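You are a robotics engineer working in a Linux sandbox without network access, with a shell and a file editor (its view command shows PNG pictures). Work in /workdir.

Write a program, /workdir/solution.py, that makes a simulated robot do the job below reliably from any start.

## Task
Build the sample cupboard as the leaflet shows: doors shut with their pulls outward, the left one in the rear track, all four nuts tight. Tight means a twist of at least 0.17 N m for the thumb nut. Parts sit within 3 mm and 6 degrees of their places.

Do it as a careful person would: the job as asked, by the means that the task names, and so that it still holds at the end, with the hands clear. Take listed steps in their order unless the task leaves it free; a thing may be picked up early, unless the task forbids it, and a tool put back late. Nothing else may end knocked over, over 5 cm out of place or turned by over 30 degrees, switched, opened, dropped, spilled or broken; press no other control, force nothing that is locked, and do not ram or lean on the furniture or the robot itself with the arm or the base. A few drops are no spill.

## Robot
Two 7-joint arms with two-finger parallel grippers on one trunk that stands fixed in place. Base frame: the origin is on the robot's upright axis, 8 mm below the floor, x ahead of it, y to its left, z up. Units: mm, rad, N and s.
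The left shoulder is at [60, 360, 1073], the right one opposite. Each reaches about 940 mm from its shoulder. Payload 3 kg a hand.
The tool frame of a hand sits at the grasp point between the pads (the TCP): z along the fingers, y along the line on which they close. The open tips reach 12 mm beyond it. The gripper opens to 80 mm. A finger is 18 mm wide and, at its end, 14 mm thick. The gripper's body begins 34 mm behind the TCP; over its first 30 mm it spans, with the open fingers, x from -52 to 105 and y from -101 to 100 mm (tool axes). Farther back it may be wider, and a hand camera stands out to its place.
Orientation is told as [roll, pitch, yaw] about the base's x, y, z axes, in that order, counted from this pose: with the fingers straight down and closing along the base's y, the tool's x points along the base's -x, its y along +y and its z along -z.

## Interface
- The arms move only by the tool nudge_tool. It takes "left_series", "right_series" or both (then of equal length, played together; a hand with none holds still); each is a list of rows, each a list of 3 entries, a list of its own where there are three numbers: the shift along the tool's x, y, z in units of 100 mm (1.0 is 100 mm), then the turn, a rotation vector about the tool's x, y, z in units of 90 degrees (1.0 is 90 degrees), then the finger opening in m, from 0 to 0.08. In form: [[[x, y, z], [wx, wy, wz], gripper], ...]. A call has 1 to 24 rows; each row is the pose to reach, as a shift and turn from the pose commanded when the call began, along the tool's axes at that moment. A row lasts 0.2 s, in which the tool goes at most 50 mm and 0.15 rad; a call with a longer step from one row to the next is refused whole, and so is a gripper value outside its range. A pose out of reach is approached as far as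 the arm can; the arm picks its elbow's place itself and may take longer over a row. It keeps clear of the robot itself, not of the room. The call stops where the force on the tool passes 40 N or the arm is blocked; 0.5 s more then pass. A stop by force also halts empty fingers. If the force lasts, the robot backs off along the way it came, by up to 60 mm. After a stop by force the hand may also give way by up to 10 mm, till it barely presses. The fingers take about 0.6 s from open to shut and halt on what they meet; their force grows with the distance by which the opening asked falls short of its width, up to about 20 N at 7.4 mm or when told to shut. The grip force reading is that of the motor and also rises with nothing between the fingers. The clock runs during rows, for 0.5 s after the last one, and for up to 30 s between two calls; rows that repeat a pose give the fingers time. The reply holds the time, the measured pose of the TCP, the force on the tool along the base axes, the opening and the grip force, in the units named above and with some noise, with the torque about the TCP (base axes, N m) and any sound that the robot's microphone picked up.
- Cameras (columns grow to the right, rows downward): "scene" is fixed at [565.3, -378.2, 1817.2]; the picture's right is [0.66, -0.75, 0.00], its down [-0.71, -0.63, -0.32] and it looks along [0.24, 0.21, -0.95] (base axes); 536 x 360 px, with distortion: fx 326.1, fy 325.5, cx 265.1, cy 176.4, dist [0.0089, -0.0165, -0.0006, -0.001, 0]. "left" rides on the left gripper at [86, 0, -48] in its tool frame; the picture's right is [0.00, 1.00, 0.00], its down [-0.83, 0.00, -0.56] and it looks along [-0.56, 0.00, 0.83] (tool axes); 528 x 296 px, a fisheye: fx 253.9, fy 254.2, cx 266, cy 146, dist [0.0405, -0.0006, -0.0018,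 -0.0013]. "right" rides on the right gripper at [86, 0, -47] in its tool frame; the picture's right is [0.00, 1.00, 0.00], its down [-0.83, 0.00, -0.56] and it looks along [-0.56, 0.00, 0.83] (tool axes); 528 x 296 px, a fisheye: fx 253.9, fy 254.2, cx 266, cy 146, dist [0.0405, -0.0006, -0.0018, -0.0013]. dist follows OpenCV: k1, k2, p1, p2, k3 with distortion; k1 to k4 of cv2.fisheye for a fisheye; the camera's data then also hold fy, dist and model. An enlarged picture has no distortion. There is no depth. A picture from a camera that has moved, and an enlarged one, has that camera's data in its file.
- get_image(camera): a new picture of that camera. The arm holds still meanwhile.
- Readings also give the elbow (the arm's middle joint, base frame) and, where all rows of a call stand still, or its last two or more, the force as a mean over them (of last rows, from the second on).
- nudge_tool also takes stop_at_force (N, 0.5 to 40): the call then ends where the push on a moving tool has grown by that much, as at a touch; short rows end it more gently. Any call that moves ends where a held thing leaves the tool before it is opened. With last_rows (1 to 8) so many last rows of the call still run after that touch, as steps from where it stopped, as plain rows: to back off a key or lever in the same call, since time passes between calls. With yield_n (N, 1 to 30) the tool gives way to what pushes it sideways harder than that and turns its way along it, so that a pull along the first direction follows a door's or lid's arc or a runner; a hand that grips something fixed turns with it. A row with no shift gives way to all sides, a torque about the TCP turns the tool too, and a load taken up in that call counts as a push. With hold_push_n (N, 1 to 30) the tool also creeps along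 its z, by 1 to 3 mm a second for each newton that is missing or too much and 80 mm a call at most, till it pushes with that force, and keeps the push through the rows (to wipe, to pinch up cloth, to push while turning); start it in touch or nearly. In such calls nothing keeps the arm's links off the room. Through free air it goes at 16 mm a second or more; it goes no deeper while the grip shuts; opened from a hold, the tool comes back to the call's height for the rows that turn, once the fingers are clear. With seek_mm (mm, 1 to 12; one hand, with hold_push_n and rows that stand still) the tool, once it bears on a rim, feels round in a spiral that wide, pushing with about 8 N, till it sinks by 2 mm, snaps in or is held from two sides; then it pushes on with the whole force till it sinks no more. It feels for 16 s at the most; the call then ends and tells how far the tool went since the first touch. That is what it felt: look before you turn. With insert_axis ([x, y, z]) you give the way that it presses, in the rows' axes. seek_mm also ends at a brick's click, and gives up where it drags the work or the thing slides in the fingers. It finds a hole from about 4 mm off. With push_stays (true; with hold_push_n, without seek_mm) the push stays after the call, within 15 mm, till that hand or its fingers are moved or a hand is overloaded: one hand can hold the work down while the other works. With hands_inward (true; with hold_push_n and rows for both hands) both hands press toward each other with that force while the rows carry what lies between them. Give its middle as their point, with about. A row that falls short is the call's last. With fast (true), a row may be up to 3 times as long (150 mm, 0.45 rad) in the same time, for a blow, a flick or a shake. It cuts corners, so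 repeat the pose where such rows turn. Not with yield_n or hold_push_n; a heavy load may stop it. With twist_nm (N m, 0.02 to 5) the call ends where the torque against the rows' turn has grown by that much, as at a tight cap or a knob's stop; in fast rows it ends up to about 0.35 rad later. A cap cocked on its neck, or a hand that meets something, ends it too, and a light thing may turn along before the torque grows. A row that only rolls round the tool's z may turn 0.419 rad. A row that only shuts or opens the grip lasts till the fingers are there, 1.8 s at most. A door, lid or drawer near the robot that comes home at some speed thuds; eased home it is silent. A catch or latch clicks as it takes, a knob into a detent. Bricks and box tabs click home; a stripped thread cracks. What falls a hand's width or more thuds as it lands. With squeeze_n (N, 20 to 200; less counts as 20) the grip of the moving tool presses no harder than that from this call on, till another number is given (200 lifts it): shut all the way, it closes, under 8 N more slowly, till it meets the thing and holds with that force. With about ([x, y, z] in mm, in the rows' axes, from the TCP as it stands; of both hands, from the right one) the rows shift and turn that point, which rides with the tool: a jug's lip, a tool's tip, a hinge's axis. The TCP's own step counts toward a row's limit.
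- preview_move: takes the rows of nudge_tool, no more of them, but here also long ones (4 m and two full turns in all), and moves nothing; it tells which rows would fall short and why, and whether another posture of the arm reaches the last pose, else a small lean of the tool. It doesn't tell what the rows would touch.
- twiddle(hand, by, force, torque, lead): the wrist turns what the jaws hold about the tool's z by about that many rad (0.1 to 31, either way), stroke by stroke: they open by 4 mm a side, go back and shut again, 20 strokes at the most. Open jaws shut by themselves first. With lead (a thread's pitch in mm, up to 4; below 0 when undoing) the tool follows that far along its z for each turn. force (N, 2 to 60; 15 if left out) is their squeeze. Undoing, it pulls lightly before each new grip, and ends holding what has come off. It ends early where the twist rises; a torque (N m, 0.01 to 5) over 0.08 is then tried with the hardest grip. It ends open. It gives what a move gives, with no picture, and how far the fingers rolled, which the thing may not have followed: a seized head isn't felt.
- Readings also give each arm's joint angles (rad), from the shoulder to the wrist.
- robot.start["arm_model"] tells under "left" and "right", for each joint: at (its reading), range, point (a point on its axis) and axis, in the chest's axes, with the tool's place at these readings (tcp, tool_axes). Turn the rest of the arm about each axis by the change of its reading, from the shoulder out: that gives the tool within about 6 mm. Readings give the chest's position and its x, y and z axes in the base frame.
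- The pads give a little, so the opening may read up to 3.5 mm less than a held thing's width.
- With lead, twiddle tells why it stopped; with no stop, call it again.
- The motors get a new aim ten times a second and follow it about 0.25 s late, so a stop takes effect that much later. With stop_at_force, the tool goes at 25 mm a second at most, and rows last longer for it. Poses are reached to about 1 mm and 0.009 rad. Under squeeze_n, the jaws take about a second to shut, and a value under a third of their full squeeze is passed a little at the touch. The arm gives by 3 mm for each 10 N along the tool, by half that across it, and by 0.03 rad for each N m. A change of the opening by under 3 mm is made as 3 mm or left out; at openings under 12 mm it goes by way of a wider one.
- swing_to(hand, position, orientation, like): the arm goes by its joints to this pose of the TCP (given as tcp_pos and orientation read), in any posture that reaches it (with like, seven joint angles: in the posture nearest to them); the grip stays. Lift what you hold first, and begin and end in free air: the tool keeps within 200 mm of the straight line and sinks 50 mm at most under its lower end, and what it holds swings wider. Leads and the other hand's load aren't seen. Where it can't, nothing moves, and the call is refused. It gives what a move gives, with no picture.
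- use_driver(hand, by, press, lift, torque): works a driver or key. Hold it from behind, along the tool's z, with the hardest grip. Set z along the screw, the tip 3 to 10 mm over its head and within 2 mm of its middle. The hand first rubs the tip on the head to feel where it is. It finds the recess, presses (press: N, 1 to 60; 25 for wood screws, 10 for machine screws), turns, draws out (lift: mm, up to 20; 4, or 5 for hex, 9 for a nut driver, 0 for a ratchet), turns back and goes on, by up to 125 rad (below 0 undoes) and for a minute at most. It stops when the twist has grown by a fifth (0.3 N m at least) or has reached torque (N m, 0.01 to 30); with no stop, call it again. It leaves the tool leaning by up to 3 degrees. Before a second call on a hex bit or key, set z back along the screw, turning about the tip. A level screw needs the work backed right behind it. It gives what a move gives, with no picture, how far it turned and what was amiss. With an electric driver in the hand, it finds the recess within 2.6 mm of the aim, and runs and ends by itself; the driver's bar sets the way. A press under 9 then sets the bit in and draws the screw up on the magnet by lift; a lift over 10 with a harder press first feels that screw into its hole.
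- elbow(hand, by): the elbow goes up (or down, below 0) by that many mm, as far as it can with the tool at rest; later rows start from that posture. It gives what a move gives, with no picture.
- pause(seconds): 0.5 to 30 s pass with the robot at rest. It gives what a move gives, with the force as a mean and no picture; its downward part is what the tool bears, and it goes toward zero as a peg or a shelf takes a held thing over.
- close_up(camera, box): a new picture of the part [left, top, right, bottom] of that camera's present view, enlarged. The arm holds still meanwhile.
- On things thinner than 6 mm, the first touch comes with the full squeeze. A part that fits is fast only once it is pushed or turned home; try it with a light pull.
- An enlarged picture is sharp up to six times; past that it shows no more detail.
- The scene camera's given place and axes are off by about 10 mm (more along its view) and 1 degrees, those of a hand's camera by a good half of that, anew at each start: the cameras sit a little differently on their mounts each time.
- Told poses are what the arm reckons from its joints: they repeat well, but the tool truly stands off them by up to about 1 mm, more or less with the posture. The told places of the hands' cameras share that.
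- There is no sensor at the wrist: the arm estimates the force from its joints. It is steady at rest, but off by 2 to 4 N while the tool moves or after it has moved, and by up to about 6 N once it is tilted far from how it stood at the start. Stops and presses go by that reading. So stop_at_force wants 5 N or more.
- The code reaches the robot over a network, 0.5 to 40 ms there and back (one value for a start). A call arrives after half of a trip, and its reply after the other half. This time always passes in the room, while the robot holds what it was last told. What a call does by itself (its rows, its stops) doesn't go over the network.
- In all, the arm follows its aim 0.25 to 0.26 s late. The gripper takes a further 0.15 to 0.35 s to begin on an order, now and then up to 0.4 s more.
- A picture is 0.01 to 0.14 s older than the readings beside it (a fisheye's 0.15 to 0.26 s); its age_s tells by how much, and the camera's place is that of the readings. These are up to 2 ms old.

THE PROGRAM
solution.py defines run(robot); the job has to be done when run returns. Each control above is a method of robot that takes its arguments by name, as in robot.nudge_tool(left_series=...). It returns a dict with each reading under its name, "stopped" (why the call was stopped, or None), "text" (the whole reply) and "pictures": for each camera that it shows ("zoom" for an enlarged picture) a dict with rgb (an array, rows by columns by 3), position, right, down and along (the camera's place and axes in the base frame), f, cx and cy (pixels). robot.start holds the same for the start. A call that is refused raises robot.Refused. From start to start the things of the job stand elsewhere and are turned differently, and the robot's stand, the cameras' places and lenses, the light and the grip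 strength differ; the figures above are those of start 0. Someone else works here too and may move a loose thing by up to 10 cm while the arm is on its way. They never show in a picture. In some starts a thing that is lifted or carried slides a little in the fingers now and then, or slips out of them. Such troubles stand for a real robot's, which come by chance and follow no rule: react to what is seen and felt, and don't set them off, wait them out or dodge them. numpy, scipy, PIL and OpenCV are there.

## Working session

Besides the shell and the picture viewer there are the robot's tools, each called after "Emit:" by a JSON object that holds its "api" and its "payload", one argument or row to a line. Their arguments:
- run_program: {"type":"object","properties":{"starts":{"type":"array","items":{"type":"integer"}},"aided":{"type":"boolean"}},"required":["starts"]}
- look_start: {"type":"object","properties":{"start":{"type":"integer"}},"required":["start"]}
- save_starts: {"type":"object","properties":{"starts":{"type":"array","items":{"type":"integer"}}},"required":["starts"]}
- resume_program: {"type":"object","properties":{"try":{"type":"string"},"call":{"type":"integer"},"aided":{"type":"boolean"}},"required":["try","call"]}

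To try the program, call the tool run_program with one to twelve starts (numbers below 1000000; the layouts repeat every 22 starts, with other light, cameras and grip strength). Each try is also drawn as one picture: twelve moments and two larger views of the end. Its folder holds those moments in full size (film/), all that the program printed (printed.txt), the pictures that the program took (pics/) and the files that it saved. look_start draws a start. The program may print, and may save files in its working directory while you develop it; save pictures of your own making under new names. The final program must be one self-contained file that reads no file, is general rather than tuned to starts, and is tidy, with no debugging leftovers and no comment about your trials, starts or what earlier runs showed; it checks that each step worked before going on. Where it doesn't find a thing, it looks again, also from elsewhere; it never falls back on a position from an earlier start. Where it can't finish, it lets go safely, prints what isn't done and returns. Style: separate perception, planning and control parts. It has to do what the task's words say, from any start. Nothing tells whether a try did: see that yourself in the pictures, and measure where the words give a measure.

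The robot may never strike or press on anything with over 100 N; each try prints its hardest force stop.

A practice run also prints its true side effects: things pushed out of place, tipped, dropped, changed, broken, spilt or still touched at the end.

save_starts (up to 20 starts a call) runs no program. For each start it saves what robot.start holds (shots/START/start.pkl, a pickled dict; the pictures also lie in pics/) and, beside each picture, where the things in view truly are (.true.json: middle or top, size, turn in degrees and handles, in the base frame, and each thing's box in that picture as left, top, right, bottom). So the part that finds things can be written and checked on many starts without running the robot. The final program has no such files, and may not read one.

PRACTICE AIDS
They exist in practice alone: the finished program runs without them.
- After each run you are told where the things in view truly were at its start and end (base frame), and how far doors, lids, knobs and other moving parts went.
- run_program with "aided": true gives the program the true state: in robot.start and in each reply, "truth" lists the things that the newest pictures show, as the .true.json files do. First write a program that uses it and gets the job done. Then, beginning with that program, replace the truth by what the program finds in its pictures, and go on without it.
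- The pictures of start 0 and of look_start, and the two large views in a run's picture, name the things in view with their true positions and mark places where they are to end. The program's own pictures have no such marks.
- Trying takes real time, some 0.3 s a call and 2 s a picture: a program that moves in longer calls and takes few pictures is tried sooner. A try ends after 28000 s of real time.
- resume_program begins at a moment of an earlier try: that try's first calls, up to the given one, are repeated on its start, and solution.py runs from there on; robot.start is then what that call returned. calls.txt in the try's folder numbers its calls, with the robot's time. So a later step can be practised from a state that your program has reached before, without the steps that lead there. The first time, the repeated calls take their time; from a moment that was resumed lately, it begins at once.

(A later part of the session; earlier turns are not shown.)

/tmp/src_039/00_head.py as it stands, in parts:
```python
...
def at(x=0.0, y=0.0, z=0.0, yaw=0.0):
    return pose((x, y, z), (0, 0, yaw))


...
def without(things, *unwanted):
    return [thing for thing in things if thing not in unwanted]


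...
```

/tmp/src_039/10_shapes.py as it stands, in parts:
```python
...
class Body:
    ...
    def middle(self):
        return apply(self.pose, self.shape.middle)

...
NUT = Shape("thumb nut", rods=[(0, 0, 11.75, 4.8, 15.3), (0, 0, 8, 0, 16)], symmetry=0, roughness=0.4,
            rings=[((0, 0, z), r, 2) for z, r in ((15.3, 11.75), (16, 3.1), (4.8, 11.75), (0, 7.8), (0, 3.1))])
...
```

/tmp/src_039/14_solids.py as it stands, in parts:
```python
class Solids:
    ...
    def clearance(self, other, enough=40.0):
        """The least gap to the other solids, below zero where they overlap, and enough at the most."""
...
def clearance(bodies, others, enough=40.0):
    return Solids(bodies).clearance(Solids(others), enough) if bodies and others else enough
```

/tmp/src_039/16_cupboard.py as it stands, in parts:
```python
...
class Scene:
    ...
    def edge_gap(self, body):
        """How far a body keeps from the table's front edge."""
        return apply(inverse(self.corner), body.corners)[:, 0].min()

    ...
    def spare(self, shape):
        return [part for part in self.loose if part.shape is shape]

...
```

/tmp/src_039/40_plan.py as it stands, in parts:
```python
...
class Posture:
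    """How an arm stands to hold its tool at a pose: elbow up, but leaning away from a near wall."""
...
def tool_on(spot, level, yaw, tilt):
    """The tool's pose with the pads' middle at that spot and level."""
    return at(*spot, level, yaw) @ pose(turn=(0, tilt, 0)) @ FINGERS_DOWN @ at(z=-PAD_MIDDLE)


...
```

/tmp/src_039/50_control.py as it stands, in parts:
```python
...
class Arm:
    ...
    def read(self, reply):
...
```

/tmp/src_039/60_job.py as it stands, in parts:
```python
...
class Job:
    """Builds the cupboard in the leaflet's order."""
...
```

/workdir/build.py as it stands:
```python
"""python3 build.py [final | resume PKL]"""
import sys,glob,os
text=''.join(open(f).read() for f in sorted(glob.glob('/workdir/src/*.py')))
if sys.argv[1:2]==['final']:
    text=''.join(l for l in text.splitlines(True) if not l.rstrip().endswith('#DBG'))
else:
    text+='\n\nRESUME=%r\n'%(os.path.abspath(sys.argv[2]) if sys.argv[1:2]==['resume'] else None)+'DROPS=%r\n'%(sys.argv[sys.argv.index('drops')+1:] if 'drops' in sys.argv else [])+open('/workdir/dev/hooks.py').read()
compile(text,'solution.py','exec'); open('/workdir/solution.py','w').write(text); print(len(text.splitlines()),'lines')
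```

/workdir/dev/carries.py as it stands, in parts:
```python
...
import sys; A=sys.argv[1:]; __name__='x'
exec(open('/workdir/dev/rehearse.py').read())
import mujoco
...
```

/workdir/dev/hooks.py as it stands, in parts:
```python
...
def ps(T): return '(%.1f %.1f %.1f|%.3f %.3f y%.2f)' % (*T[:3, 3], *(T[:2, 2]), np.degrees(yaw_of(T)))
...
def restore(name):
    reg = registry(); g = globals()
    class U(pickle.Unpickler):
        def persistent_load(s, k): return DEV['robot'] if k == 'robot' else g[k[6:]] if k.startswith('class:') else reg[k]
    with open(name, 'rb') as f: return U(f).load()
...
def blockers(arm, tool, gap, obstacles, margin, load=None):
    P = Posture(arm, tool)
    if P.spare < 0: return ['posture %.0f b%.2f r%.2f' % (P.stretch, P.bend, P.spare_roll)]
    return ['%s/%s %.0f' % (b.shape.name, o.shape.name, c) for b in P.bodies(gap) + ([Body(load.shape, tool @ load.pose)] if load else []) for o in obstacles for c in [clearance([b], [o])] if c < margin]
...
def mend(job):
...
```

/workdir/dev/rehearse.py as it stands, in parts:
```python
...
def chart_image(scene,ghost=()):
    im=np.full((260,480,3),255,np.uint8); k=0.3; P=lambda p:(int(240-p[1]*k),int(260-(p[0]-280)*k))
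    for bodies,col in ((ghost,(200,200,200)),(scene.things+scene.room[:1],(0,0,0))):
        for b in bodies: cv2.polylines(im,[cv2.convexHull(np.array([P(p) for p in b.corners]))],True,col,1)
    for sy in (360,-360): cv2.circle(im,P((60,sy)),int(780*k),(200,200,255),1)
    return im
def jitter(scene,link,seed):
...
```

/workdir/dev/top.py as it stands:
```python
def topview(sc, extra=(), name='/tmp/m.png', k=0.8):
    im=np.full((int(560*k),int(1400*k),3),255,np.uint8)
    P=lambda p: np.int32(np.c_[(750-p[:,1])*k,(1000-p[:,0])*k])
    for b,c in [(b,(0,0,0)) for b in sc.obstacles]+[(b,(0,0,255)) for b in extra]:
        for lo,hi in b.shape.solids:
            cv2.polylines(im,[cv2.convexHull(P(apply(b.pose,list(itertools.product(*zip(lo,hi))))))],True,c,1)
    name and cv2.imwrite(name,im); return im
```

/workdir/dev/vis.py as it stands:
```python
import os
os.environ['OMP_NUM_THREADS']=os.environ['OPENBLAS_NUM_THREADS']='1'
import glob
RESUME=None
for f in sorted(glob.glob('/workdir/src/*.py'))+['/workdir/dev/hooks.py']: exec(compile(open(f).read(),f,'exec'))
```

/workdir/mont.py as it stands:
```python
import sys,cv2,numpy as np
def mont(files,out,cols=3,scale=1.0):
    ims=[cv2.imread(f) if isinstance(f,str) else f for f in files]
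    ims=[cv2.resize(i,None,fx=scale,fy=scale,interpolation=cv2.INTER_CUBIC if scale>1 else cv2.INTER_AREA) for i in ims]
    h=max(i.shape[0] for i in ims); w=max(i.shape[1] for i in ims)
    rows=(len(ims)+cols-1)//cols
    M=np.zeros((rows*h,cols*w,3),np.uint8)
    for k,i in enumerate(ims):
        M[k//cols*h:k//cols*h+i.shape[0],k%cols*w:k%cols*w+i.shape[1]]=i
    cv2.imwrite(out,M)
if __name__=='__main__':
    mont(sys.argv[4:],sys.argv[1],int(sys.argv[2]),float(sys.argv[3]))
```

```bash
cd /workdir; cat > /tmp/a.py <<'E'
exec(open('/workdir/dev/vis.py').read())
job=restore('runs/039_start221/job_1250.pkl')['job']; s=job.scene
nut,=s.spare(NUT); print(ps(nut.pose), s.table)
for f in s.fixtures: print(f.shape.name, ps(f.pose), clearance([nut],[f]))
for arm in job.arms:
    d=nut.middle-arm.shoulder; b=np.arctan2(d[1],d[0]); print(arm.side,np.hypot(*d[:2]))
    for tilt in (0,.3,.5,.6,.7,.8,1.0,1.2):
      for yaw,t in ((0,-tilt),(np.pi,tilt),(0,tilt),(np.pi,-tilt)):
        tool=at(*nut.middle[:2],s.table)@tool_on((0,0),14,b+yaw,t)
        P=Posture(arm,tool)
        if P.stretch<760: print(tilt,yaw,t,round(P.stretch),blockers(arm,tool,42,without(s.obstacles,nut),1))
E
python3 /tmp/a.py | head -70
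```

```text
(905.7 -13.2 755.2|0.000 -0.000 y-180.00) 738.0980722798771
rack (724.8 259.6 738.5|-0.002 0.000 y-93.77) 40.0
stand (658.3 -291.4 738.0|0.001 -0.000 y175.51) 40.0
bearer (675.0 -459.3 738.2|-0.001 0.001 y-22.65) 40.0
leaflet (944.2 -24.2 741.7|0.498 0.011 y-88.70) 26.531152765525682
left 924.4395377568744
0.6 0 -0.6 760 ['posture 760 b0.50 r2.08']
0.6 3.141592653589793 0.6 760 ['posture 760 b0.50 r0.51']
0.7 0 -0.7 754 ['posture 754 b0.37 r2.08']
0.7 3.141592653589793 0.7 754 ['posture 754 b0.37 r0.51']
0.8 0 -0.8 752 ['posture 752 b0.24 r2.08']
0.8 3.141592653589793 0.8 752 ['posture 752 b0.24 r0.51']
1.0 0 -1.0 755 ['posture 755 b-0.02 r2.08']
1.0 3.141592653589793 1.0 755 ['posture 755 b-0.02 r0.51']
right 914.2894829753868
0.5 0 -0.5 758 ['posture 758 b0.62 r2.08']
0.5 3.141592653589793 0.5 758 ['posture 758 b0.62 r0.51']
0.6 0 -0.6 750 ['posture 750 b0.49 r2.08']
0.6 3.141592653589793 0.6 750 ['posture 750 b0.49 r0.51']
0.7 0 -0.7 744 ['posture 744 b0.36 r2.08']
0.7 3.141592653589793 0.7 744 ['posture 744 b0.36 r0.51']
0.8 0 -0.8 742 ['posture 742 b0.23 r2.08']
0.8 3.141592653589793 0.8 742 ['posture 742 b0.23 r0.51']
1.0 0 -1.0 746 ['posture 746 b-0.03 r2.08']
1.0 3.141592653589793 1.0 746 ['posture 746 b-0.03 r0.51']
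```

```bash
cd /workdir; grep -E "^(113|120|124)" /tmp/rand2.txt | cut -c1-900; ls -la /tmp/F*r2*; cat dev/rehearse.py
```

```text
113r2 [679s]  TROUBLE no arm can bring the rear right nut to its place TROUBLE no arm can bring the rear right nut to its place TROUBLE no arm can bring the rear right nut to its place TROUBLE no arm can bring the rear right nut to its place TROUBLE no arm can bring the rear right nut to its place TROUBLE no arm can bring the rear right nut to its place TROUBLE no arm can bring the rear right nut to its place TROUBLE no arm can bring the rear right nut to its place TROUBLE no arm can bring the rear right nut to its place @persist>persist>advance>fill>plan | 1135 s cpu
120r2 nr5 [81s] TROUBLE the right arm has no free way @put_aside>shift>set_down>go_over>go | 81 s cpu
124r2 [695s] TROUBLE the left arm has no free way @put_aside>shift>take>grasp>go_over>go | 695 s cpu
-rw-r--r-- 1 agent agent 11586 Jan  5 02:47 /tmp/F113r2.pkl
-rw-r--r-- 1 agent agent 11483 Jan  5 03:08 /tmp/F120r2.pkl
-rw-r--r-- 1 agent agent 11482 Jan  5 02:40 /tmp/F124r2.pkl
"""kinematic rehearsal of the plan with a fake robot"""
exec(open('/workdir/dev/vis.py').read())
ROWS=[0]
ST=dict(sw=0,wall=999,stray=0,tw=0)
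def follow(s,frames,**k):
    ROWS[0]+=len(frames)+2.5
    if 'twist_nm' in k:
        ST['tw']+=1
        if ST['tw']%3!=1: return False
        if len(frames)<19: OUT.append('stroke%d'%len(frames))
    for a,b in zip([s.aim]+list(frames),frames):
        d=distance(a,b); assert d[0]<50 and d[1]<(0.15 if d[0]>1e-3 else 0.41),d
        if Posture(s,b).stretch>FULL_STRETCH+3 or abs(Posture(s,a).roll-Posture(s,b).roll)>1: print('   !! posture',s.side,ps(b),Posture(s,b).stretch,Posture(s,a).roll,Posture(s,b).roll)
        for f in between(a,b,23,0.075): s.joints,e=s.chain.reach(s.joints,f)
        ST['wall']=min(ST['wall'],int(s.wall_gap(e))); ST['stray']=max(ST['stray'],int(np.linalg.norm(e-Posture(s,b).elbow)))
        if s.wall_gap(e)<125: dbg('wall',int(s.wall_gap(e)),int(s.wall_gap(Posture(s,b).elbow)),ps(b),[f.name for f in traceback.extract_stack()[-6:-1]])
        if not s.chain.allows(s.joints) and 'LIMIT' not in OUT[-1:]: OUT.append('LIMIT'); dbg('limit',s.side,s.joints)
    s.aim=frames[-1]; s.stands_at(s.aim); s.gap=s.opening if s.opening else TH[0]; return True
TH=[8]; Arm.follow=follow; Arm.rest=lambda s:None; Arm.exact_tool=lambda s:s.tool; Arm.look=lambda s,*a,**k:[]
def meas(s,part,views): TH[0]=HANDLING[part.shape].thickness
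measure_fitted=lambda scene,part,views:part.pose; Scout.measure=meas; measure_held=lambda *a:1; facing_evidence=lambda *a:30
def call(s,c,**k):
    if c=='swing_to' and abs(k['like'][1])>0.07: s.arms[SIDES.index(k['hand'])].joints=np.array(k['like']); ST['sw']+=1
    if c=='twiddle' and k['by']<7: OUT.append('by%.1f'%k['by'])
    return dict(stopped='torque' if c=='twiddle' else None)
Link.call=call
OUT=[]; DEPTH=[]
def dbg(*a):
    if DEV.get('loud'): print('%.0f'%(time.time()-t),*a)
    if a[0] in('SHORT','TROUBLE'): OUT.append(' '.join(map(str,a[:2])))
    if a[0]=='take': OUT.append('%s:%s%.1f'%(a[1].split()[0][:4],a[2][0],a[3])); DEPTH.append(a[1][:2]+str(a[5]))
    if a[0]=="  facing" and len(a)>2: OUT.append(str(np.int32(a[2])).replace(" ",","))
def chart_image(scene,ghost=()):
    im=np.full((260,480,3),255,np.uint8); k=0.3; P=lambda p:(int(240-p[1]*k),int(260-(p[0]-280)*k))
    for bodies,col in ((ghost,(200,200,200)),(scene.things+scene.room[:1],(0,0,0))):
        for b in bodies: cv2.polylines(im,[cv2.convexHull(np.array([P(p) for p in b.corners]))],True,col,1)
    for sy in (360,-360): cv2.circle(im,P((60,sy)),int(780*k),(200,200,255),1)
    return im
def jitter(scene,link,seed):
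    R=np.random.default_rng(seed); U=R.uniform; nuts=scene.spare(NUT)
    groups=[scene.group_of(b) for b in scene.fixtures if b.shape in (RACK,STAND)]+[[scene.base],scene.spare(SHELF),scene.spare(TOP)+[b for b in scene.fixtures if b.shape is BEARER]]
    for g in groups:
        rest=without(scene.things,*g,*nuts); gap=min(15,clearance(g,rest))
        for _ in range(20):
            M=at(*U(-15,15,2))@spun(g[0].pose,U(-.08,.08))@inverse(g[0].pose); h=[Body(b.shape,M@b.pose) for b in g]
            if clearance(h,rest)>=gap and scene.edge_gap(h[0])>5:
                for a,b in zip(g,h): a.pose=b.pose
                break
    for n in nuts:
        for _ in range(50):
            h=Body(NUT,at(*U(-60,60,2))@n.pose)
            if clearance([h],without(scene.things,n))>14 and scene.edge_gap(h)>10: n.pose=h.pose; break
    M=at(U(-30,10),U(-30,30))@spun(scene.base.pose,U(-.05,.05))@inverse(scene.base.pose)
    if link.arms[0].wall_gap(apply(inverse(M),link.arms[0].shoulder))<150: M=at()
    for b in scene.things: b.pose=M@b.pose
    scene.furnish(M@scene.corner)
    for a in link.arms: a.wall=scene.corner
if __name__=='__main__':
  DEV['loud']='-v' in sys.argv
  for S in [a for a in sys.argv[1:] if a!='-v']:
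    if S.isdigit(): scene,link=restore(f'/tmp/S{S}.pkl'); job=Job(link,scene)
    elif S[3]=='r': scene,link=restore(f'/tmp/S{S[:3]}.pkl'); job=Job(link,scene); mend(job); jitter(scene,link,int(S[4:]+S[:3]))
    else: job=restore(S)['job']; scene=job.scene
    for a in job.arms: a.homes=[a.before_shoulder(250,i,110) for i in (80,-30,-150)]
    mend(job); t=time.time(); OUT.clear(); DEPTH.clear(); ST.update(sw=0,wall=999,stray=0); ROWS[0]=0; ghost=[Body(b.shape,b.pose) for b in scene.things]
    try:
        try:
            if not scene.fitted: job.make_room()
        finally: cv2.imwrite('/tmp/map%s.png'%(S if S.isdigit() else ''),chart_image(scene,ghost)); OUT.append('[%.0fs]'%(time.time()-t))
        job.build(); job.withdraw()
    except Exception as e: save(f'/tmp/F{os.path.basename(S)}.pkl',dict(job=job)); OUT.append('TROUBLE '+str(e)+' @'+'>'.join(f.name for f in traceback.extract_tb(e.__traceback__)[2:]))
    print(S,*OUT,'shallow',*[d for d in DEPTH if d[2:]!='0'],'| %.0f s cpu, %.0f s robot'%(time.time()-t,ROWS[0]*.2),'sw %(sw)d wall %(wall)d stray %(stray)d'%ST,flush=True)
```

```bash
cd /workdir; sed -i 's/            if not scene.fitted: job.make_room()/            if not scene.fitted and S.isdigit(): job.make_room()/' dev/rehearse.py
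cat > /tmp/a.py <<'E'
__name__='x'
exec(open('/workdir/dev/rehearse.py').read())
ims=[]
for n in ('113r2','120r2','124r2'):
    scene,link=restore(f'/tmp/S{n[:3]}.pkl'); j=Job(link,scene); mend(j); jitter(scene,link,int(n[4:]+n[:3]))
    job=restore(f'/tmp/F{n}.pkl')['job']; s=job.scene
    ims.append(chart_image(s,scene.things))
    for nut in s.spare(NUT): print(n,ps(nut.pose),[(f.shape.name,int(clearance([nut],[f]))) for f in without(s.things,nut) if clearance([nut],[f])<40], int(s.edge_gap(nut)))
cv2.imwrite('/tmp/m.png',np.hstack(ims))
E
python3 /tmp/a.py; (timeout 3000 python3 dev/rehearse.py /tmp/F120r2.pkl -v > /tmp/r120.txt 2>&1 &) ; (timeout 3000 python3 dev/rehearse.py /tmp/F124r2.pkl -v > /tmp/r124.txt 2>&1 &)
```

```text
113r2 (589.0 398.6 731.4|-0.000 0.000 y-0.44) [('base', 27), ('corner post', 29), ('side panel', 38)] 135
120r2 (517.2 370.9 777.4|-0.000 0.000 y-166.74) [('divider', 25), ('rack', 16)] 86
120r2 (616.9 -181.9 747.4|0.000 0.000 y54.61) [('top', 30), ('thumb nut', 31), ('stand', 35)] 79
120r2 (787.0 480.3 747.4|0.000 0.000 y144.61) [('rack', 31)] 367
120r2 (557.9 -192.8 747.4|0.000 0.000 y-35.39) [('top', 36), ('thumb nut', 31)] 19
124r2 (650.0 221.3 731.4|0.000 0.000 y-129.98) [] 295
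124r2 (596.5 -243.3 731.4|0.000 0.000 y140.02) [] 211
124r2 (656.7 301.9 731.4|0.000 0.000 y95.02) [('rack', 38)] 311
124r2 (370.0 219.2 731.4|0.000 0.000 y3.78) [('rack', 19)] 20
```

View /tmp/m.png

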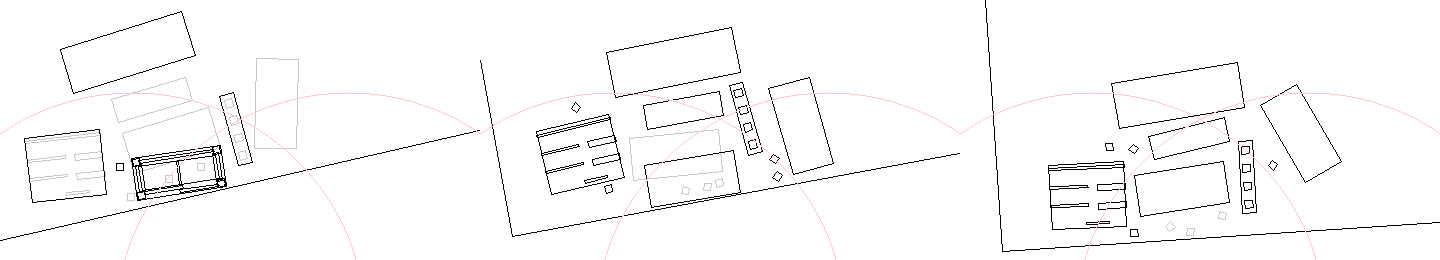

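```bash
cd /workdir; for r in runs/02[0-9]_* runs/03[0269]_*; do [ -f $r/dbg.txt ] && grep -h "slipped out" $r/dbg.txt | sed -E 's/.*TROUBLE the (.*) slipped out of the fingers .*>(take|present|set_down|lower|rise|seat|draw_base)>.*/\1 @\2/' | cut -c1-80; done | sort | uniq -c | sort -rn | head -20; ls -d runs/02[0-9]_* runs/03[0269]_* | wc -l; grep -h Stopped runs/02[0-9]_*/printed.txt runs/03[0269]_*/printed.txt | cut -c1-110 | head -40; cat /tmp/r120.txt /tmp/r124.txt | cut -c1-150 | grep -E "TROUBLE|aside|workplace" | head -20
```

```text
      3 thumb nut @set_down
      3 thumb nut @rise
      2 thumb nut @take
      2 thumb nut @present
      2 corner post @present
      1 side panel @take
      1 shelf @take
      1 shelf @present
      1 corner post @take
      1 corner post @rise
66
Stopped, as no arm can bring the rear right nut to its place. Not done: rear right nut.
Stopped, as no arm can bring the rear left nut to its place. Not done: rear left nut.
Stopped, as no arm can bring the shelf to its place. Not done: shelf, left door, right door, top, rear left nu
Stopped, as no arm can bring the rear right nut to its place. Not done: rear right nut.
Stopped, as no arm can bring the divider to its place. Not done: divider, shelf, left door, right door, top, r
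Stopped, as no arm can bring the back panel to its place. Not done: back panel, left side panel, right side pa
Stopped, as no arm can bring the rear left post to its place. Not done: rear left post, rear right post, front
Stopped, as the thumb nut lies another way than supposed. Not done: rear left post, rear right post, front lef
Stopped, as no arm can bring the rear right nut to its place. Not done: rear right nut.
6 aside (517.2 370.9 777.4|-0.000 0.000 y-166.74) (725.4 285.8 747.4|0.000 0.000 y-80.39)
7 TROUBLE the thumb nut slipped out of the fingers advance>make_room>put_aside>shift>set_down>go_over>go>try_to_go>travel>set_elbow>_drive>check_hold
7 TROUBLE the left arm has no free way free>set_down>go_over>go
7 TROUBLE the left arm has no free way free>set_down>go_over>go
8 TROUBLE the left arm has no free way free>set_down>go_over>go
8 TROUBLE the left arm has no free way free>set_down>go_over>go
8 TROUBLE the left arm has no free way free>set_down>go_over>go
9 TROUBLE the left arm has no free way free>set_down>go_over>go
9 TROUBLE the left arm has no free way free>set_down>go_over>go
/tmp/F120r2.pkl [0s] thum:l1.3 LIMIT TROUBLE the thumb nut slipped out of the fingers LIMIT SHORT left SHORT left TROUBLE the left arm has no free way
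```

```bash
cd /workdir; pkill -f rehearse; (timeout 3000 python3 dev/rehearse.py 120r2 -v > /tmp/r120.txt 2>&1 &) ; (timeout 3000 python3 dev/rehearse.py 124r2 -v > /tmp/r124.txt 2>&1 &); cat src/52_mover.py src/56_fitter.py
```

```text
class Mover:
    """Takes the arms about the scene on free ways."""

    def __init__(self, link, scene):
        self.link, self.scene = link, scene

    def space(self, arm, others_tools=(None,), arm_gap=ARM_GAP):
        """Where the arm can go while the other one stands as it does, or at any of these poses."""
        other = self.link.other(arm)
        return Space(arm, without(self.scene.obstacles, arm.part, other.part), arm.opening or arm.gap, arm.load,
                     [body for tool in others_tools for body in other.bodies(tool)], arm_gap)

    def alone(self, arm):
        return self.space(arm, ()).admitting(arm.aim)

    def try_to_go(self, arm, goal):
        """Goes there if there is a free way, and tells whether there was."""
        route = self.space(arm).admitting(arm.aim).route(arm.aim, goal)
        return route is not None and arm.travel(route)

    def go(self, arm, *goals):
        """Goes to the first of the goals that it has a way to; the other arm makes way if need be."""
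        other = self.link.other(arm)
        for home in [None, *other.homes]:
            if (home is None or self.try_to_go(other, home)) and any(self.try_to_go(arm, goal) for goal in goals):
                return
        raise Trouble(f"the {arm.side} arm has no free way")

    def park(self, arm):
        self.go(arm, *arm.homes)

    def make_way(self, arm, tools):
        """Takes the other arm back, as far as it takes to be well clear of this one at all these poses."""
        other, bodies = self.link.other(arm), [body for tool in tools for body in arm.bodies(tool)]
        self.go(other, *sorted(other.homes, key=lambda home: -clearance(bodies, other.bodies(home), 3 * ARM_GAP)))

    def go_over(self, arm, tool, least, then=()):
        """Goes to at least so high over a pose, with the other arm clear of it and of the poses after."""
        above = self.alone(arm).clear_above(tool, least)
        if above is None:
            raise Trouble(f"the {arm.side} hand has no room to come down")
        self.make_way(arm, [tool, above, *then])
        self.go(arm, above)

    def rise(self, arm, least=0.0):
        """Goes straight up till the arm can travel."""
        above = self.alone(arm).clear_above(arm.aim, least)
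        if above is None or not arm.move(above, 15):
            raise Trouble(f"the {arm.side} hand can't rise")


# ======================================================================
# Handling the parts
# ======================================================================

TOUCH = 6.0             # the push that counts as a touch
DRAG = 12.0             # the push that a part may need to slide
SEARCH_RADII = (0.8, 1.4, 2.0)      # how far round its aim a part feels for its seat, attempt by attempt
TWISTS = (0.3, 0.3, 0.21)           # asked of a nut for each THREAD of turning; the last is for fingers that slip on it
PITCH = 1.0
NUT_GRIP = 16.0         # the TCP's height over the top at which the pads hold a nut all the way down
STROKE = 2.8            # how far the hand turns one way while it screws


class Fitter:
    """Takes parts up, sets them down and puts them into their seats."""

    def __init__(self, scout):
        self.scout, self.mover, self.link, self.scene = scout, scout.mover, scout.link, scout.scene

    def grasp(self, transfer):
        arm, part, handling = transfer.arm, transfer.part, HANDLING[transfer.part.shape]
        dbg("take", part.shape.name, arm.side, round(transfer.cost, 2), ps(transfer.pick @ FINGERS_DOWN), round((transfer.grasp @ at(z=PAD_MIDDLE))[2, 3] - handling.levels[0]))  #DBG
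        arm.opening = handling.opening
        arm.errand = pick, put = [transfer.approach(0), transfer.goal @ transfer.grasp]
        self.mover.go_over(arm, transfer.approach(LOOKOUT), 0, [pick, raised(put, 150)])
        self.scout.measure(part, arm.look(part.corners))
        if not (arm.move(transfer.approach(45), 15) and arm.move(transfer.approach(0), 5, stop_at_force=DRAG)):
            raise Trouble(f"the fingers met something over the {part.shape.name}")
        arm.set_fingers(0)
        dbg("  gripped", arm.gap, arm.force)  #DBG
        if not -4 < arm.gap - handling.thickness < 5:
            raise Missing(part, "isn't between the fingers")
        arm.part, arm.hold = part, inverse(transfer.grasp)
        arm.origin = min((part.pose @ flip for flip in flips_of(part.shape)),
                         key=lambda frame: distance(frame, arm.aim @ arm.hold)[1])

    def straighten(self, arm, lean):
        """Takes the lean out of a hand that holds a far panel, which draws the rack a little nearer."""
        angle = -np.clip(lean, *span(2 * RACK_PLAY / WRIST_TO_TCP))
        if abs(angle) > 0.01:
            goal = arm.aim @ at(z=-WRIST_TO_TCP) @ pose(turn=(angle, 0, 0)) @ at(z=WRIST_TO_TCP)
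            goal = raised(goal, (arm.aim - goal)[2, 3])
            self.scene.note(arm.part, placed(arm.part.pose, (goal @ arm.hold)[:3, 3]))
            arm.origin = arm.part.pose
            arm.move(goal, 4, stop_at_force=2 * DRAG)

    def take(self, transfer):
        arm, lift = transfer.arm, HANDLING[transfer.part.shape].lift
        self.grasp(transfer)
        if self.scene.group_of(transfer.part)[0].shape is RACK:
            self.straighten(arm, transfer.lean)
        if not arm.move(raised(arm.aim, lift), 5, stop_at_force=2 * DRAG):
            raise Trouble(f"the {arm.part.shape.name} doesn't come free")
        dbg("  lifted", arm.gap, arm.force)  #DBG
        self.mover.rise(arm)

    def let_go(self, arm, part, place):
        """Leaves the part at that pose."""
        arm.errand, arm.part, part.pose = [], None, place
        arm.set_fingers(HANDLING[part.shape].thickness + 14)
        self.mover.rise(arm, 30)

    def set_down(self, arm, place):
        """Sets the held part on the table, or back into its slot or on its peg."""
        socket = HANDLING[arm.part.shape].socket
        self.mover.go_over(arm, place @ inverse(arm.hold), socket + SAG)
        if socket:
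            self.enter(arm, place, socket, SEARCH_RADII[1])
        self.sink(arm, place, pushes=[DRAG])
        arm.move(placed(arm.aim, arm.tool[:3, 3] + UP))
        self.let_go(arm, arm.part, place)

    def shift(self, transfer):
        """Takes a part to another spot, where it settles."""
        self.take(transfer)
        self.set_down(transfer.arm, transfer.goal)
        transfer.part.pose = transfer.outcome.pose

    def free(self, arm):
        """Gets a hand empty and clear of all things, from wherever it is."""
        if not arm.part:
            arm.set_fingers(arm.opening or min(WIDE_OPEN, arm.gap + 14))
        self.mover.rise(arm)
        if arm.part:
            self.set_down(arm, arm.origin)

    def draw_base(self, transfer):
        """Slides the base over the table, with whatever stands on it."""
        arm, base = transfer.arm, transfer.part
        self.grasp(transfer)
        arm.part = None
        way = between(arm.aim, raised(transfer.goal @ transfer.grasp, 1), 5, 0.02)
        arrived = arm.follow(way, stop_at_force=2 * DRAG)
        there = arm.tool @ arm.hold
        self.scene.note(base, at(*there[:2, 3], self.scene.table, yaw_of(there)))
        self.let_go(arm, base, base.pose)
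        if not arrived:
            raise Trouble("the base was held up on its way")

    def present(self, transfer, seat):
        """Brings the held part over its seat and measures it there; gives the pose in which it goes down."""
        def nearest():
            place = self.scene.place_of(seat) @ at(seat.slide)
            if not seat.shape.symmetry:
                return place @ at(yaw=yaw_of(inverse(place) @ arm.part.pose))
            return min((place @ at(yaw=yaw) for yaw in even_turns(seat.shape.symmetry)),
                       key=lambda turned: distance(turned, arm.part.pose)[1])

        arm = transfer.arm
        self.mover.go(arm, *[raised(transfer.goal, seat.hover + extra) @ inverse(arm.hold) for extra in (4, 16)])
        self.scout.sight(arm, seat, [raised(nearest(), height) @ inverse(arm.hold) for height in (0, seat.hover / 2)])
        return nearest()

    def align(self, arm, goal):
        """Brings the held part's foot to a pose, as near as the arm's steps allow; tells whether the way was free."""
        if not arm.move(goal @ inverse(arm.hold), 5, stop_at_force=DRAG):
            return False
        for _ in range(3):
            lag = (arm.exact_tool() - arm.aim)[:2, 3]
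            miss = (goal - arm.part.pose)[:2, 3]
            dbg("  align", miss, lag)  #DBG
            if np.linalg.norm(miss) < 0.55:
                break
            arm.move(at(*(miss + lag.clip(-0.2, 0.2))) @ arm.aim)
        return True

    def enter(self, arm, place, mouth, radius):
        """Feels the part's foot into a close fit that begins mouth mm over its place; tells whether it went in."""
        angles = np.pi / 4 * np.array([0, 4, 2, 6, 1, 5, 3, 7])
        for shift in [(0, 0), *radius * np.c_[np.sin(angles), np.cos(angles)]]:
            if not self.align(arm, raised(place @ at(*shift), mouth + 3)):
                return False
            start = arm.aim
            arm.move(raised(start, -9), 1.0, stop_at_force=TOUCH)
            dbg("  enter", np.round(shift, 1), round((arm.part.pose - place)[2, 3] - mouth, 1), arm.force)  #DBG
            if (arm.part.pose - place)[2, 3] < mouth - 2.5:
                return True
            arm.move(start, 3)
        return False

    def sink(self, arm, place, drop=0.0, pushes=(DRAG, 2 * DRAG)):
        """Lowers the part till it stands, or is drop mm over its place; tells whether it got there."""
        def height():
            return (arm.part.pose - place)[2, 3] - drop

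        for push in pushes:
            arm.move(raised(arm.aim, (0 if drop else 2.5) - height()), 4, stop_at_force=push)
            if not drop:
                arm.move(raised(arm.aim, -4.5), 1.0, stop_at_force=push / 2)
            dbg("  sunk", round(height(), 1), arm.force, arm.moment)  #DBG
            if height() < 2:
                return True
        return False

    def lower(self, arm, seat, place, radius):
        """Takes the held part down into its seat; tells whether it got there."""
        part = arm.part
        if part.shape is POST and not self.enter(arm, place, ROD_TIP - FLOOR, 2 * radius):
            return False
        arm.move(placed(place, np.r_[place[:2, 3], part.pose[2, 3]]) @ inverse(arm.hold), 5)
        if not (self.enter(arm, place, seat.depth, radius) and self.sink(arm, place, seat.drop)):
            return False
        if seat.slide:
            arm.move(raised(arm.aim, 2.5))
            arm.move(at(*(place @ at(-seat.slide) - part.pose)[:2, 3]) @ arm.aim, 1.0, stop_at_force=TOUCH)
        return True

    def insert(self, transfer, seat):
        """Takes a part to its seat. One that slips out over it may well have fallen into place."""
        arm, part, place = transfer.arm, transfer.part, transfer.goal @ at(seat.slide, 0, -seat.drop)
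        self.take(transfer)
        try:
            for radius in SEARCH_RADII:
                place = self.present(transfer, seat)
                if self.lower(arm, seat, place, radius):
                    break
                dbg("TROUBLE lower")  #DBG
                self.mover.rise(arm)
            else:
                raise Trouble(f"the {seat.name} doesn't go in")
        except Slipped:
            if np.linalg.norm((part.pose - place)[:2, 3]) > 15:
                raise
        self.scene.fit(seat, part)
        self.let_go(arm, part, place @ at(-seat.slide))

    def reach_nut(self, arm, nut):
        """Brings the open fingers round a nut on its rod, at the start of a stroke; gives the stroke's poses."""
        arm.opening = HANDLING[NUT].opening
        space = self.mover.space(arm, ())
        grips = [nut.pose @ at(0, 0, NUT_GRIP, yaw) @ FINGERS_DOWN for yaw in even_turns(12)]
        grip = min(grips, key=lambda frame: space.strain(frame, 1.0) + distance(frame, arm.aim)[1])
        stroke = space.stroke(grip, STROKE)
        self.mover.go_over(arm, stroke[0], 30, stroke[::4])
        if not arm.move(stroke[0], 5, stop_at_force=DRAG):
            raise Trouble("the fingers met something over a nut")
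        return stroke[:arm.set_elbow(stroke[1:]) + 1]

    def screw(self, arm, start, room, twist):
        """Turns a nut through one stroke, slowly once it resists; tells whether it then withstood the twist twice."""
        arm.set_fingers(0)
        if abs(arm.gap - HANDLING[NUT].thickness) > 4:
            raise Trouble("a nut isn't between the fingers")
        step, turned, holds = STROKE_STEP, 0.0, 0
        while holds < 2:
            angles = np.arange(turned + step, room, step)
            if arm.follow([start @ at(z=PITCH * angle / (2 * np.pi), yaw=angle) for angle in angles], twist_nm=twist):
                return False
            before, turned = turned, yaw_of(inverse(start) @ arm.aim)
            dbg("  twist", twist, round(turned, 2), nut_truth(arm))  #DBG
            step, holds = STROKE_STEP / 4, holds + 1 if turned - before < 0.08 else 0
        return True

    def tighten(self, arm, nut):
        """Screws a nut down its rod till it is tight."""
        start, *stroke = self.reach_nut(arm, nut)
        room = STROKE_STEP * (len(stroke) + 0.5)
        for twist in np.repeat(TWISTS, round(0.7 * THREAD / PITCH * 2 * np.pi / max(room, 1.0))):
            if self.screw(arm, start, room, float(twist)):
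                return self.let_go(arm, nut, nut.pose)
            arm.wind_back(start, HANDLING[NUT].thickness + 10)
        raise Trouble("a nut doesn't get tight")
```

```bash
cd /workdir; cat src/50_control.py
```

```text
# ======================================================================
# Control
# ======================================================================

ROW_LENGTH, ROW_ANGLE, ROLL_ANGLE, ROWS_A_CALL = 45.0, 0.142, 0.4, 20
WIDE_OPEN = 80.0
SURROUNDINGS = 55.0 * np.vstack([np.eye(3), -np.eye(3)])    # a view shows at least so much round its target


class Camera:
    """A hand's fisheye camera."""

    def __init__(self, picture, tool):
        self.mount = inverse(tool) @ camera_pose(picture)
        self.offset = Offset(np.eye(4))
        self.focal = picture["f"]
        self.centre = np.array([picture["cx"], picture["cy"]])
        self.distortion = np.r_[np.array(picture["dist"])[3::-1], 1.0]
        self.size = np.array(np.shape(picture["rgb"])[1::-1])

    def pose(self, tool):
        return tool @ self.mount @ self.offset.pose

    def pixels(self, tool, points):
        local = apply(inverse(self.pose(tool)), points)
        angle = np.minimum(1.4, np.arctan2(np.linalg.norm(local[:, :2], axis=1), local[:, 2]))
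        radius = self.focal * angle * np.polyval(self.distortion, angle ** 2)
        return self.centre + radius[:, None] * unit(local[:, :2])

    def would_see(self, tool, points, bodies):
        """Which points would be in the picture, with none of the bodies before them."""
        pixels = self.pixels(tool, points)
        seen = ((pixels > 4) & (pixels < self.size - 4)).all(1)
        return unhidden(points, seen, self.pose(tool)[:3, 3], [*hand_bodies(tool, WIDE_OPEN)[:2], *bodies], -0.3)


class Link:
    """The robot's two arms; every reply updates the readings of both."""

    def __init__(self, robot):
        self.robot = robot
        self.arms = [Arm(self, side, robot.start) for side in SIDES]

    def other(self, arm):
        return without(self.arms, arm)[0]

    def call(self, control, **arguments):
        try:
            reply = getattr(self.robot, control)(**arguments)
        except self.robot.Refused as refusal:
            raise Trouble(f"the robot refused {control}: {refusal}") from refusal
        for arm in self.arms:
            arm.read(reply)
        return reply


class Arm:
    """One arm: its readings, the pose last commanded, its camera and what it holds."""

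    def __init__(self, link, side, start):
        self.link, self.side = link, side
        self.sign = 1 if side == "left" else -1
        self.part = self.hold = self.origin = None
        self.read(start)
        self.aim, self.opening = self.tool, min(self.gap, WIDE_OPEN)
        self.at_rest = True
        self.errand = []        # the tool's poses at both ends of the transfer under way
        self.awkward = []       # the same for transfers that didn't work out; plans shun their like
        model = start["arm_model"][side]
        chest = pose(start["chest position"], Rotation.from_matrix(np.transpose(start["chest axes"])).as_rotvec())
        self.chain = Chain(model, chest, self.tool)
        self.shoulder = self.chain.points[0]
        self.wall = at(y=abs(self.shoulder[1]) + ELBOW_SIZE + 20)      # supposed to be close by till it is seen
        sense = np.sign(np.dot(model["axis"][-1], model["tool_axes"][2]))
        self.roll_range = np.sort(sense * self.chain.ranges[-1])
        self.camera = Camera(start["pictures"][side], self.tool)
        self.homes = [self.before_shoulder(250, inward, 110) for inward in (80, -30, -150)]

    def wall_gap(self, point):
        return (self.wall[:3, 3] - point) @ self.wall[:3, 1]

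    def before_shoulder(self, ahead, inward, up):
        """The pose with the fingers down at this offset from the shoulder."""
        return pose(self.shoulder + (ahead, -self.sign * inward, up)) @ FINGERS_DOWN

    def read(self, reply):
        if f"{self.side}_tcp_pos" in reply:
            turn = Rotation.from_euler("xyz", reply[f"{self.side}_orientation"]).as_rotvec()
            self.stands_at(pose(reply[f"{self.side}_tcp_pos"], turn) @ FINGERS_DOWN)
            self.force = np.array(reply[f"{self.side}_contact_force"])  #DBG
            self.moment = np.array(reply[f"{self.side}_moment"])  #DBG
            self.joints = np.array(reply[f"{self.side}_joint angles"])
            self.gap = max(0.0, reply[f"{self.side}_finger_gap"])

    def stands_at(self, tool):
        self.tool = tool
        if self.part:
            self.part.pose = tool @ self.hold

    @property
    def load(self):
        """What the hand holds, in the tool's frame."""
        return Body(self.part.shape, self.hold) if self.part else None

    def bodies(self, tool=None):
        """The arm and its load, as they stand or as they would with the tool elsewhere."""
        tool = self.tool if tool is None else tool
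        return Posture(self, tool).bodies(self.gap) + ([Body(self.part.shape, tool @ self.hold)] if self.part else [])

    def _series(self, frames):
        steps = [step_between(self.aim, frame) for frame in frames]
        rows = [[(step[:3] / 100).tolist(), (step[3:] / (np.pi / 2)).tolist(), self.opening / 1000] for step in steps]
        return {f"{self.side}_series": rows}

    def _drive(self, control, goal, **arguments):
        """Makes a call that moves the tool; tells whether it got to the goal."""
        reply = self.link.call(control, **arguments)
        arrived = not reply["stopped"] and not any("out of reach" in key for key in reply)
        self.aim, self.at_rest = goal if arrived else self.tool, False
        self.check_hold()
        return arrived

    def check_hold(self):
        """Notices a part that has left the fingers; it is supposed back where it came from, or under the hand."""
        if self.part and self.gap < HANDLING[self.part.shape].thickness / 2:
            part, self.part = self.part, None
            dbg("SLIP", ps(part.pose), ps(self.origin))  #DBG
            way = (part.pose - self.origin)[:2, 3]
            part.pose = at(*way) @ self.origin if np.linalg.norm(way) > 10 else self.origin
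            raise Slipped(part, "slipped out of the fingers")

    def follow(self, frames, **limits):
        """Leads the tool through the poses, one a row; tells whether it got to the end."""
        batches = [frames[first:first + ROWS_A_CALL] for first in range(0, len(frames), ROWS_A_CALL)]
        return all(self._drive("nudge_tool", batch[-1], **self._series(batch), **limits) for batch in batches)

    def move(self, goal, row=ROW_LENGTH, **limits):
        return self.follow(between(self.aim, goal, row, ROW_ANGLE), **limits)

    def travel(self, frames):
        """Follows a route of close poses, fast but gently at both ends; tells whether the arm could reach them all."""
        rows = [self.aim]
        for k, (frame, following) in enumerate(zip(frames, frames[1:])):
            length, angle = distance(rows[-1], following)
            if length > ROW_LENGTH or angle > ROW_ANGLE or k in (0, len(frames) - 2):
                rows.append(frame)
        rows = rows[1:] + frames[-1:]
        while rows:
            batch = rows[:self.set_elbow(rows[:ROWS_A_CALL])]
            if not batch or any("fall short" in key for key in self.link.call("preview_move", **self._series(batch))):
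                dbg("SHORT", self.side, len(batch), len(rows))  #DBG
                return False
            way = [self.aim, *batch]
            if not self.follow(batch):
                self.back_off(way)
                raise Trouble(f"the {self.side} arm was stopped on its way")
            rows = rows[len(batch):]
        self.set_elbow([self.aim])
        return True

    def back_off(self, way):
        """Goes back by two poses along a way on which the arm was stopped."""
        reached = np.argmin([np.dot(distance(self.tool, frame), (1, WRIST_TO_TCP)) for frame in way])
        for frame in way[max(0, reached - 2):max(1, reached)][::-1]:
            self.move(frame, 15)

    def set_elbow(self, rows):
        """Swivels the elbow, if that helps it to keep to its plan along the rows; tells how many it can then do."""
        course = ElbowCourse(self, rows)
        for joints in course.best_swivel():
            turn = Rotation.from_matrix((self.aim @ FINGERS_DOWN)[:3, :3]).as_euler("xyz")
            if not self._drive("swing_to", self.aim, hand=self.side, position=self.aim[:3, 3].tolist(),
                               orientation=turn.tolist(), like=joints.tolist()):
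                raise Trouble(f"the {self.side} elbow was stopped")
        course.from_posture(self.joints)[1] < len(rows) and dbg("  swivel", self.side, course.from_posture(self.joints)[1], len(rows))  #DBG
        return course.from_posture(self.joints)[1]

    def wind_back(self, start, opening):
        """Opens the fingers and rolls the hand back to the start of a stroke."""
        self.set_fingers(opening)
        angle = yaw_of(inverse(start) @ self.aim)
        rolls = [start @ at(yaw=yaw) for yaw in np.linspace(angle, 0, int(abs(angle) / ROLL_ANGLE) + 2)]
        if not (self.move(rolls[0]) and self.follow(rolls[1:])):
            raise Trouble(f"the {self.side} hand can't turn back")

    def set_fingers(self, opening):
        """Opens or shuts the fingers and waits till they have stopped."""
        self.opening = opening
        self.follow([self.aim] * 3)
        for _ in range(4):
            before = self.gap
            if abs(self.gap - opening) < 3:
                return
            self.follow([self.aim])
            if abs(self.gap - before) < 0.5:
                return

    def rest(self):
        if not self.at_rest:
            self.link.call("pause", seconds=0.7)
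            for arm in self.link.arms:
                arm.at_rest = True

    def _close_up(self, box):
        for arm in self.link.arms:
            arm.rest()
        picture = self.link.call("close_up", camera=self.side, box=np.ravel(box).tolist())["pictures"]["zoom"]
        self.stands_at(camera_pose(picture) @ inverse(self.camera.mount))
        return picture

    def exact_tool(self):
        """The tool's pose as told with a picture, which is steadier than the readings."""
        self._close_up([self.camera.centre - 20, self.camera.centre + 20])
        self.check_hold()
        return self.tool

    def look(self, *targets, offset=None):
        """An enlarged view of each set of points that lies before the camera."""
        views = []
        for points in targets:
            pixels = self.camera.pixels(self.tool, np.vstack([points, np.mean(points, axis=0) + SURROUNDINGS]))
            box = np.clip([pixels.min(0) - 4, pixels.max(0) + 4], 0, self.camera.size)
            if (box[1] - box[0]).min() >= 8:
                picture = self._close_up(box)
                arms = hand_bodies(self.tool, self.gap)[:2] + self.link.other(self).bodies()[:6]
                views.append(View(picture, offset or self.camera.offset, arms))
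        return views
```

```bash
sleep 420; cd /workdir; for f in /tmp/r120.txt /tmp/r124.txt; do echo $f; grep -E "TROUBLE|aside|workplace|cpu" $f | cut -c1-170 | head -16; done
```

```text
/tmp/r120.txt
26 aside (510.8 114.2 747.4|0.000 0.000 y78.26) (616.9 -181.9 747.4|0.000 0.000 y54.61)
34 aside (523.8 40.9 747.4|0.000 0.000 y-94.74) (787.0 480.3 747.4|0.000 0.000 y144.61)
42 aside (536.7 2.0 747.4|0.000 0.000 y10.51) (557.9 -192.8 747.4|0.000 0.000 y-35.39)
43 workplace (630.4 146.3 747.4|0.000 0.000 y-84.40) (550.2 90.8 747.4|0.000 0.000 y-80.39)
57 aside (517.2 370.9 747.4|0.000 0.000 y-166.74) (594.2 -125.1 747.4|0.000 0.000 y-125.39)
59 TROUBLE the right arm has no free way advance>make_room>put_aside>shift>set_down>go_over>go
73 aside (517.2 370.9 747.4|0.000 0.000 y-166.74) (722.0 41.0 747.4|0.000 0.000 y144.61)
87 workplace (550.2 90.8 747.4|0.000 0.000 y-80.39) (550.2 90.8 747.4|0.000 0.000 y-80.39)
120r2 [0s] thum:r0.4 thum:l0.8 thum:l1.9 base:l0.2 thum:r5.6 TROUBLE the right arm has no free way thum:r7.2 corn:l0.8 corn:l1.0 corn:r0.4 corn:r0.8 back:l0.0 side:l0.8 s
/tmp/r124.txt
7 aside (390.8 99.3 731.4|0.000 0.000 y130.53) (650.0 221.3 731.4|0.000 0.000 y-129.98)
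27 aside (374.2 32.1 731.4|0.000 0.000 y86.53) (596.5 -243.3 731.4|0.000 0.000 y140.02)
51 aside (427.7 -74.9 731.4|0.000 0.000 y-103.47) (656.7 301.9 731.4|0.000 0.000 y95.02)
59 aside (370.0 219.2 731.4|0.000 0.000 y3.78) (676.7 363.3 731.4|0.000 0.000 y-174.98)
61 TROUBLE the left arm has no free way advance>make_room>put_aside>shift>take>grasp>go_over>go
98 aside (370.0 219.2 731.4|0.000 0.000 y3.78) (523.4 -228.1 731.4|0.000 0.000 y95.02)
113 workplace (517.1 59.7 731.4|0.000 0.000 y-80.97) (429.6 53.9 731.4|0.000 0.000 y-84.98)
124r2 [0s] thum:l1.0 thum:r0.8 thum:l1.4 thum:l1.5 TROUBLE the left arm has no free way thum:r1.7 base:r0.3 corn:r0.8 corn:l0.7 corn:r0.6 corn:r0.3 back:l0.2 side:l1.0 si
```

```bash
cd /workdir; python3 build.py final; awk 'length>120{print FNR": "length}' solution.py | head; grep -nE "dbg|keep\(|DBG|truth|pickle|open\(|TODO|\bps\(|where\(l" solution.py | head; python3 -m pyflakes solution.py 2>&1 | head; python3 - <<'E'
import ast,re,collections
s=open('/workdir/solution.py').read(); t=ast.parse(s)
c=collections.Counter(re.findall(r'[A-Za-z_]\w*',s))
names=set()
for n in ast.walk(t):
    if isinstance(n,(ast.FunctionDef,ast.ClassDef)): names.add(n.name)
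    if isinstance(n,ast.Name) and isinstance(n.ctx,ast.Store): names.add(n.id)
    if isinstance(n,ast.Attribute) and isinstance(n.ctx,ast.Store): names.add(n.attr)
    if isinstance(n,ast.alias): names.add(n.asname or n.name)
print('once:',[n for n in names if c[n]==1])
import builtins
args={a.arg for n in ast.walk(t) if isinstance(n,ast.arguments) for a in n.args+n.kwonlyargs+[x for x in (n.vararg,n.kwarg) if x]}|{n.name for n in ast.walk(t) if isinstance(n,ast.ExceptHandler)}
print('undefined:',{n.id for n in ast.walk(t) if isinstance(n,ast.Name) and isinstance(n.ctx,ast.Load)}-names-args-set(dir(builtins)))
E
sed -n 1,45p solution.py; cp solution.py /tmp/final_040.py
```

```text
2934 lines
python3.13: No module named pyflakes
once: ['__len__']
undefined: set()
"""Builds the sample cupboard with two arms.

The file has five parts: geometry, the kit's shapes, perception, planning and
control; the job at its end ties them together. Units are mm, rad, N and s.
A pose is a 4 x 4 matrix; unless said otherwise it is given in the base frame.
"""
import itertools
import random
from contextlib import suppress
from dataclasses import dataclass, field, replace
from functools import cache, cached_property, partial

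import cv2
import numpy as np
from scipy.spatial import cKDTree
from scipy.spatial.transform import Rotation

# ======================================================================
# Geometry
# ======================================================================

UP = np.array([0.0, 0.0, 1.0])
SIDES = ("left", "right")
FINGERS_DOWN = np.diag([-1.0, 1.0, -1.0, 1.0])


def pose(shift=(0, 0, 0), turn=(0, 0, 0)):
    """The pose with this position and rotation vector."""
    out = np.eye(4)
    out[:3, :3] = cv2.Rodrigues(np.array(turn, float))[0]
    out[:3, 3] = shift
    return out


def at(x=0.0, y=0.0, z=0.0, yaw=0.0):
    return pose((x, y, z), (0, 0, yaw))


def along(point, z, y):
    """A pose at a point, with these axes."""
    frame = pose(point)
    frame[:3, :3] = np.array([np.cross(y, z), y, z]).T
    return frame
```

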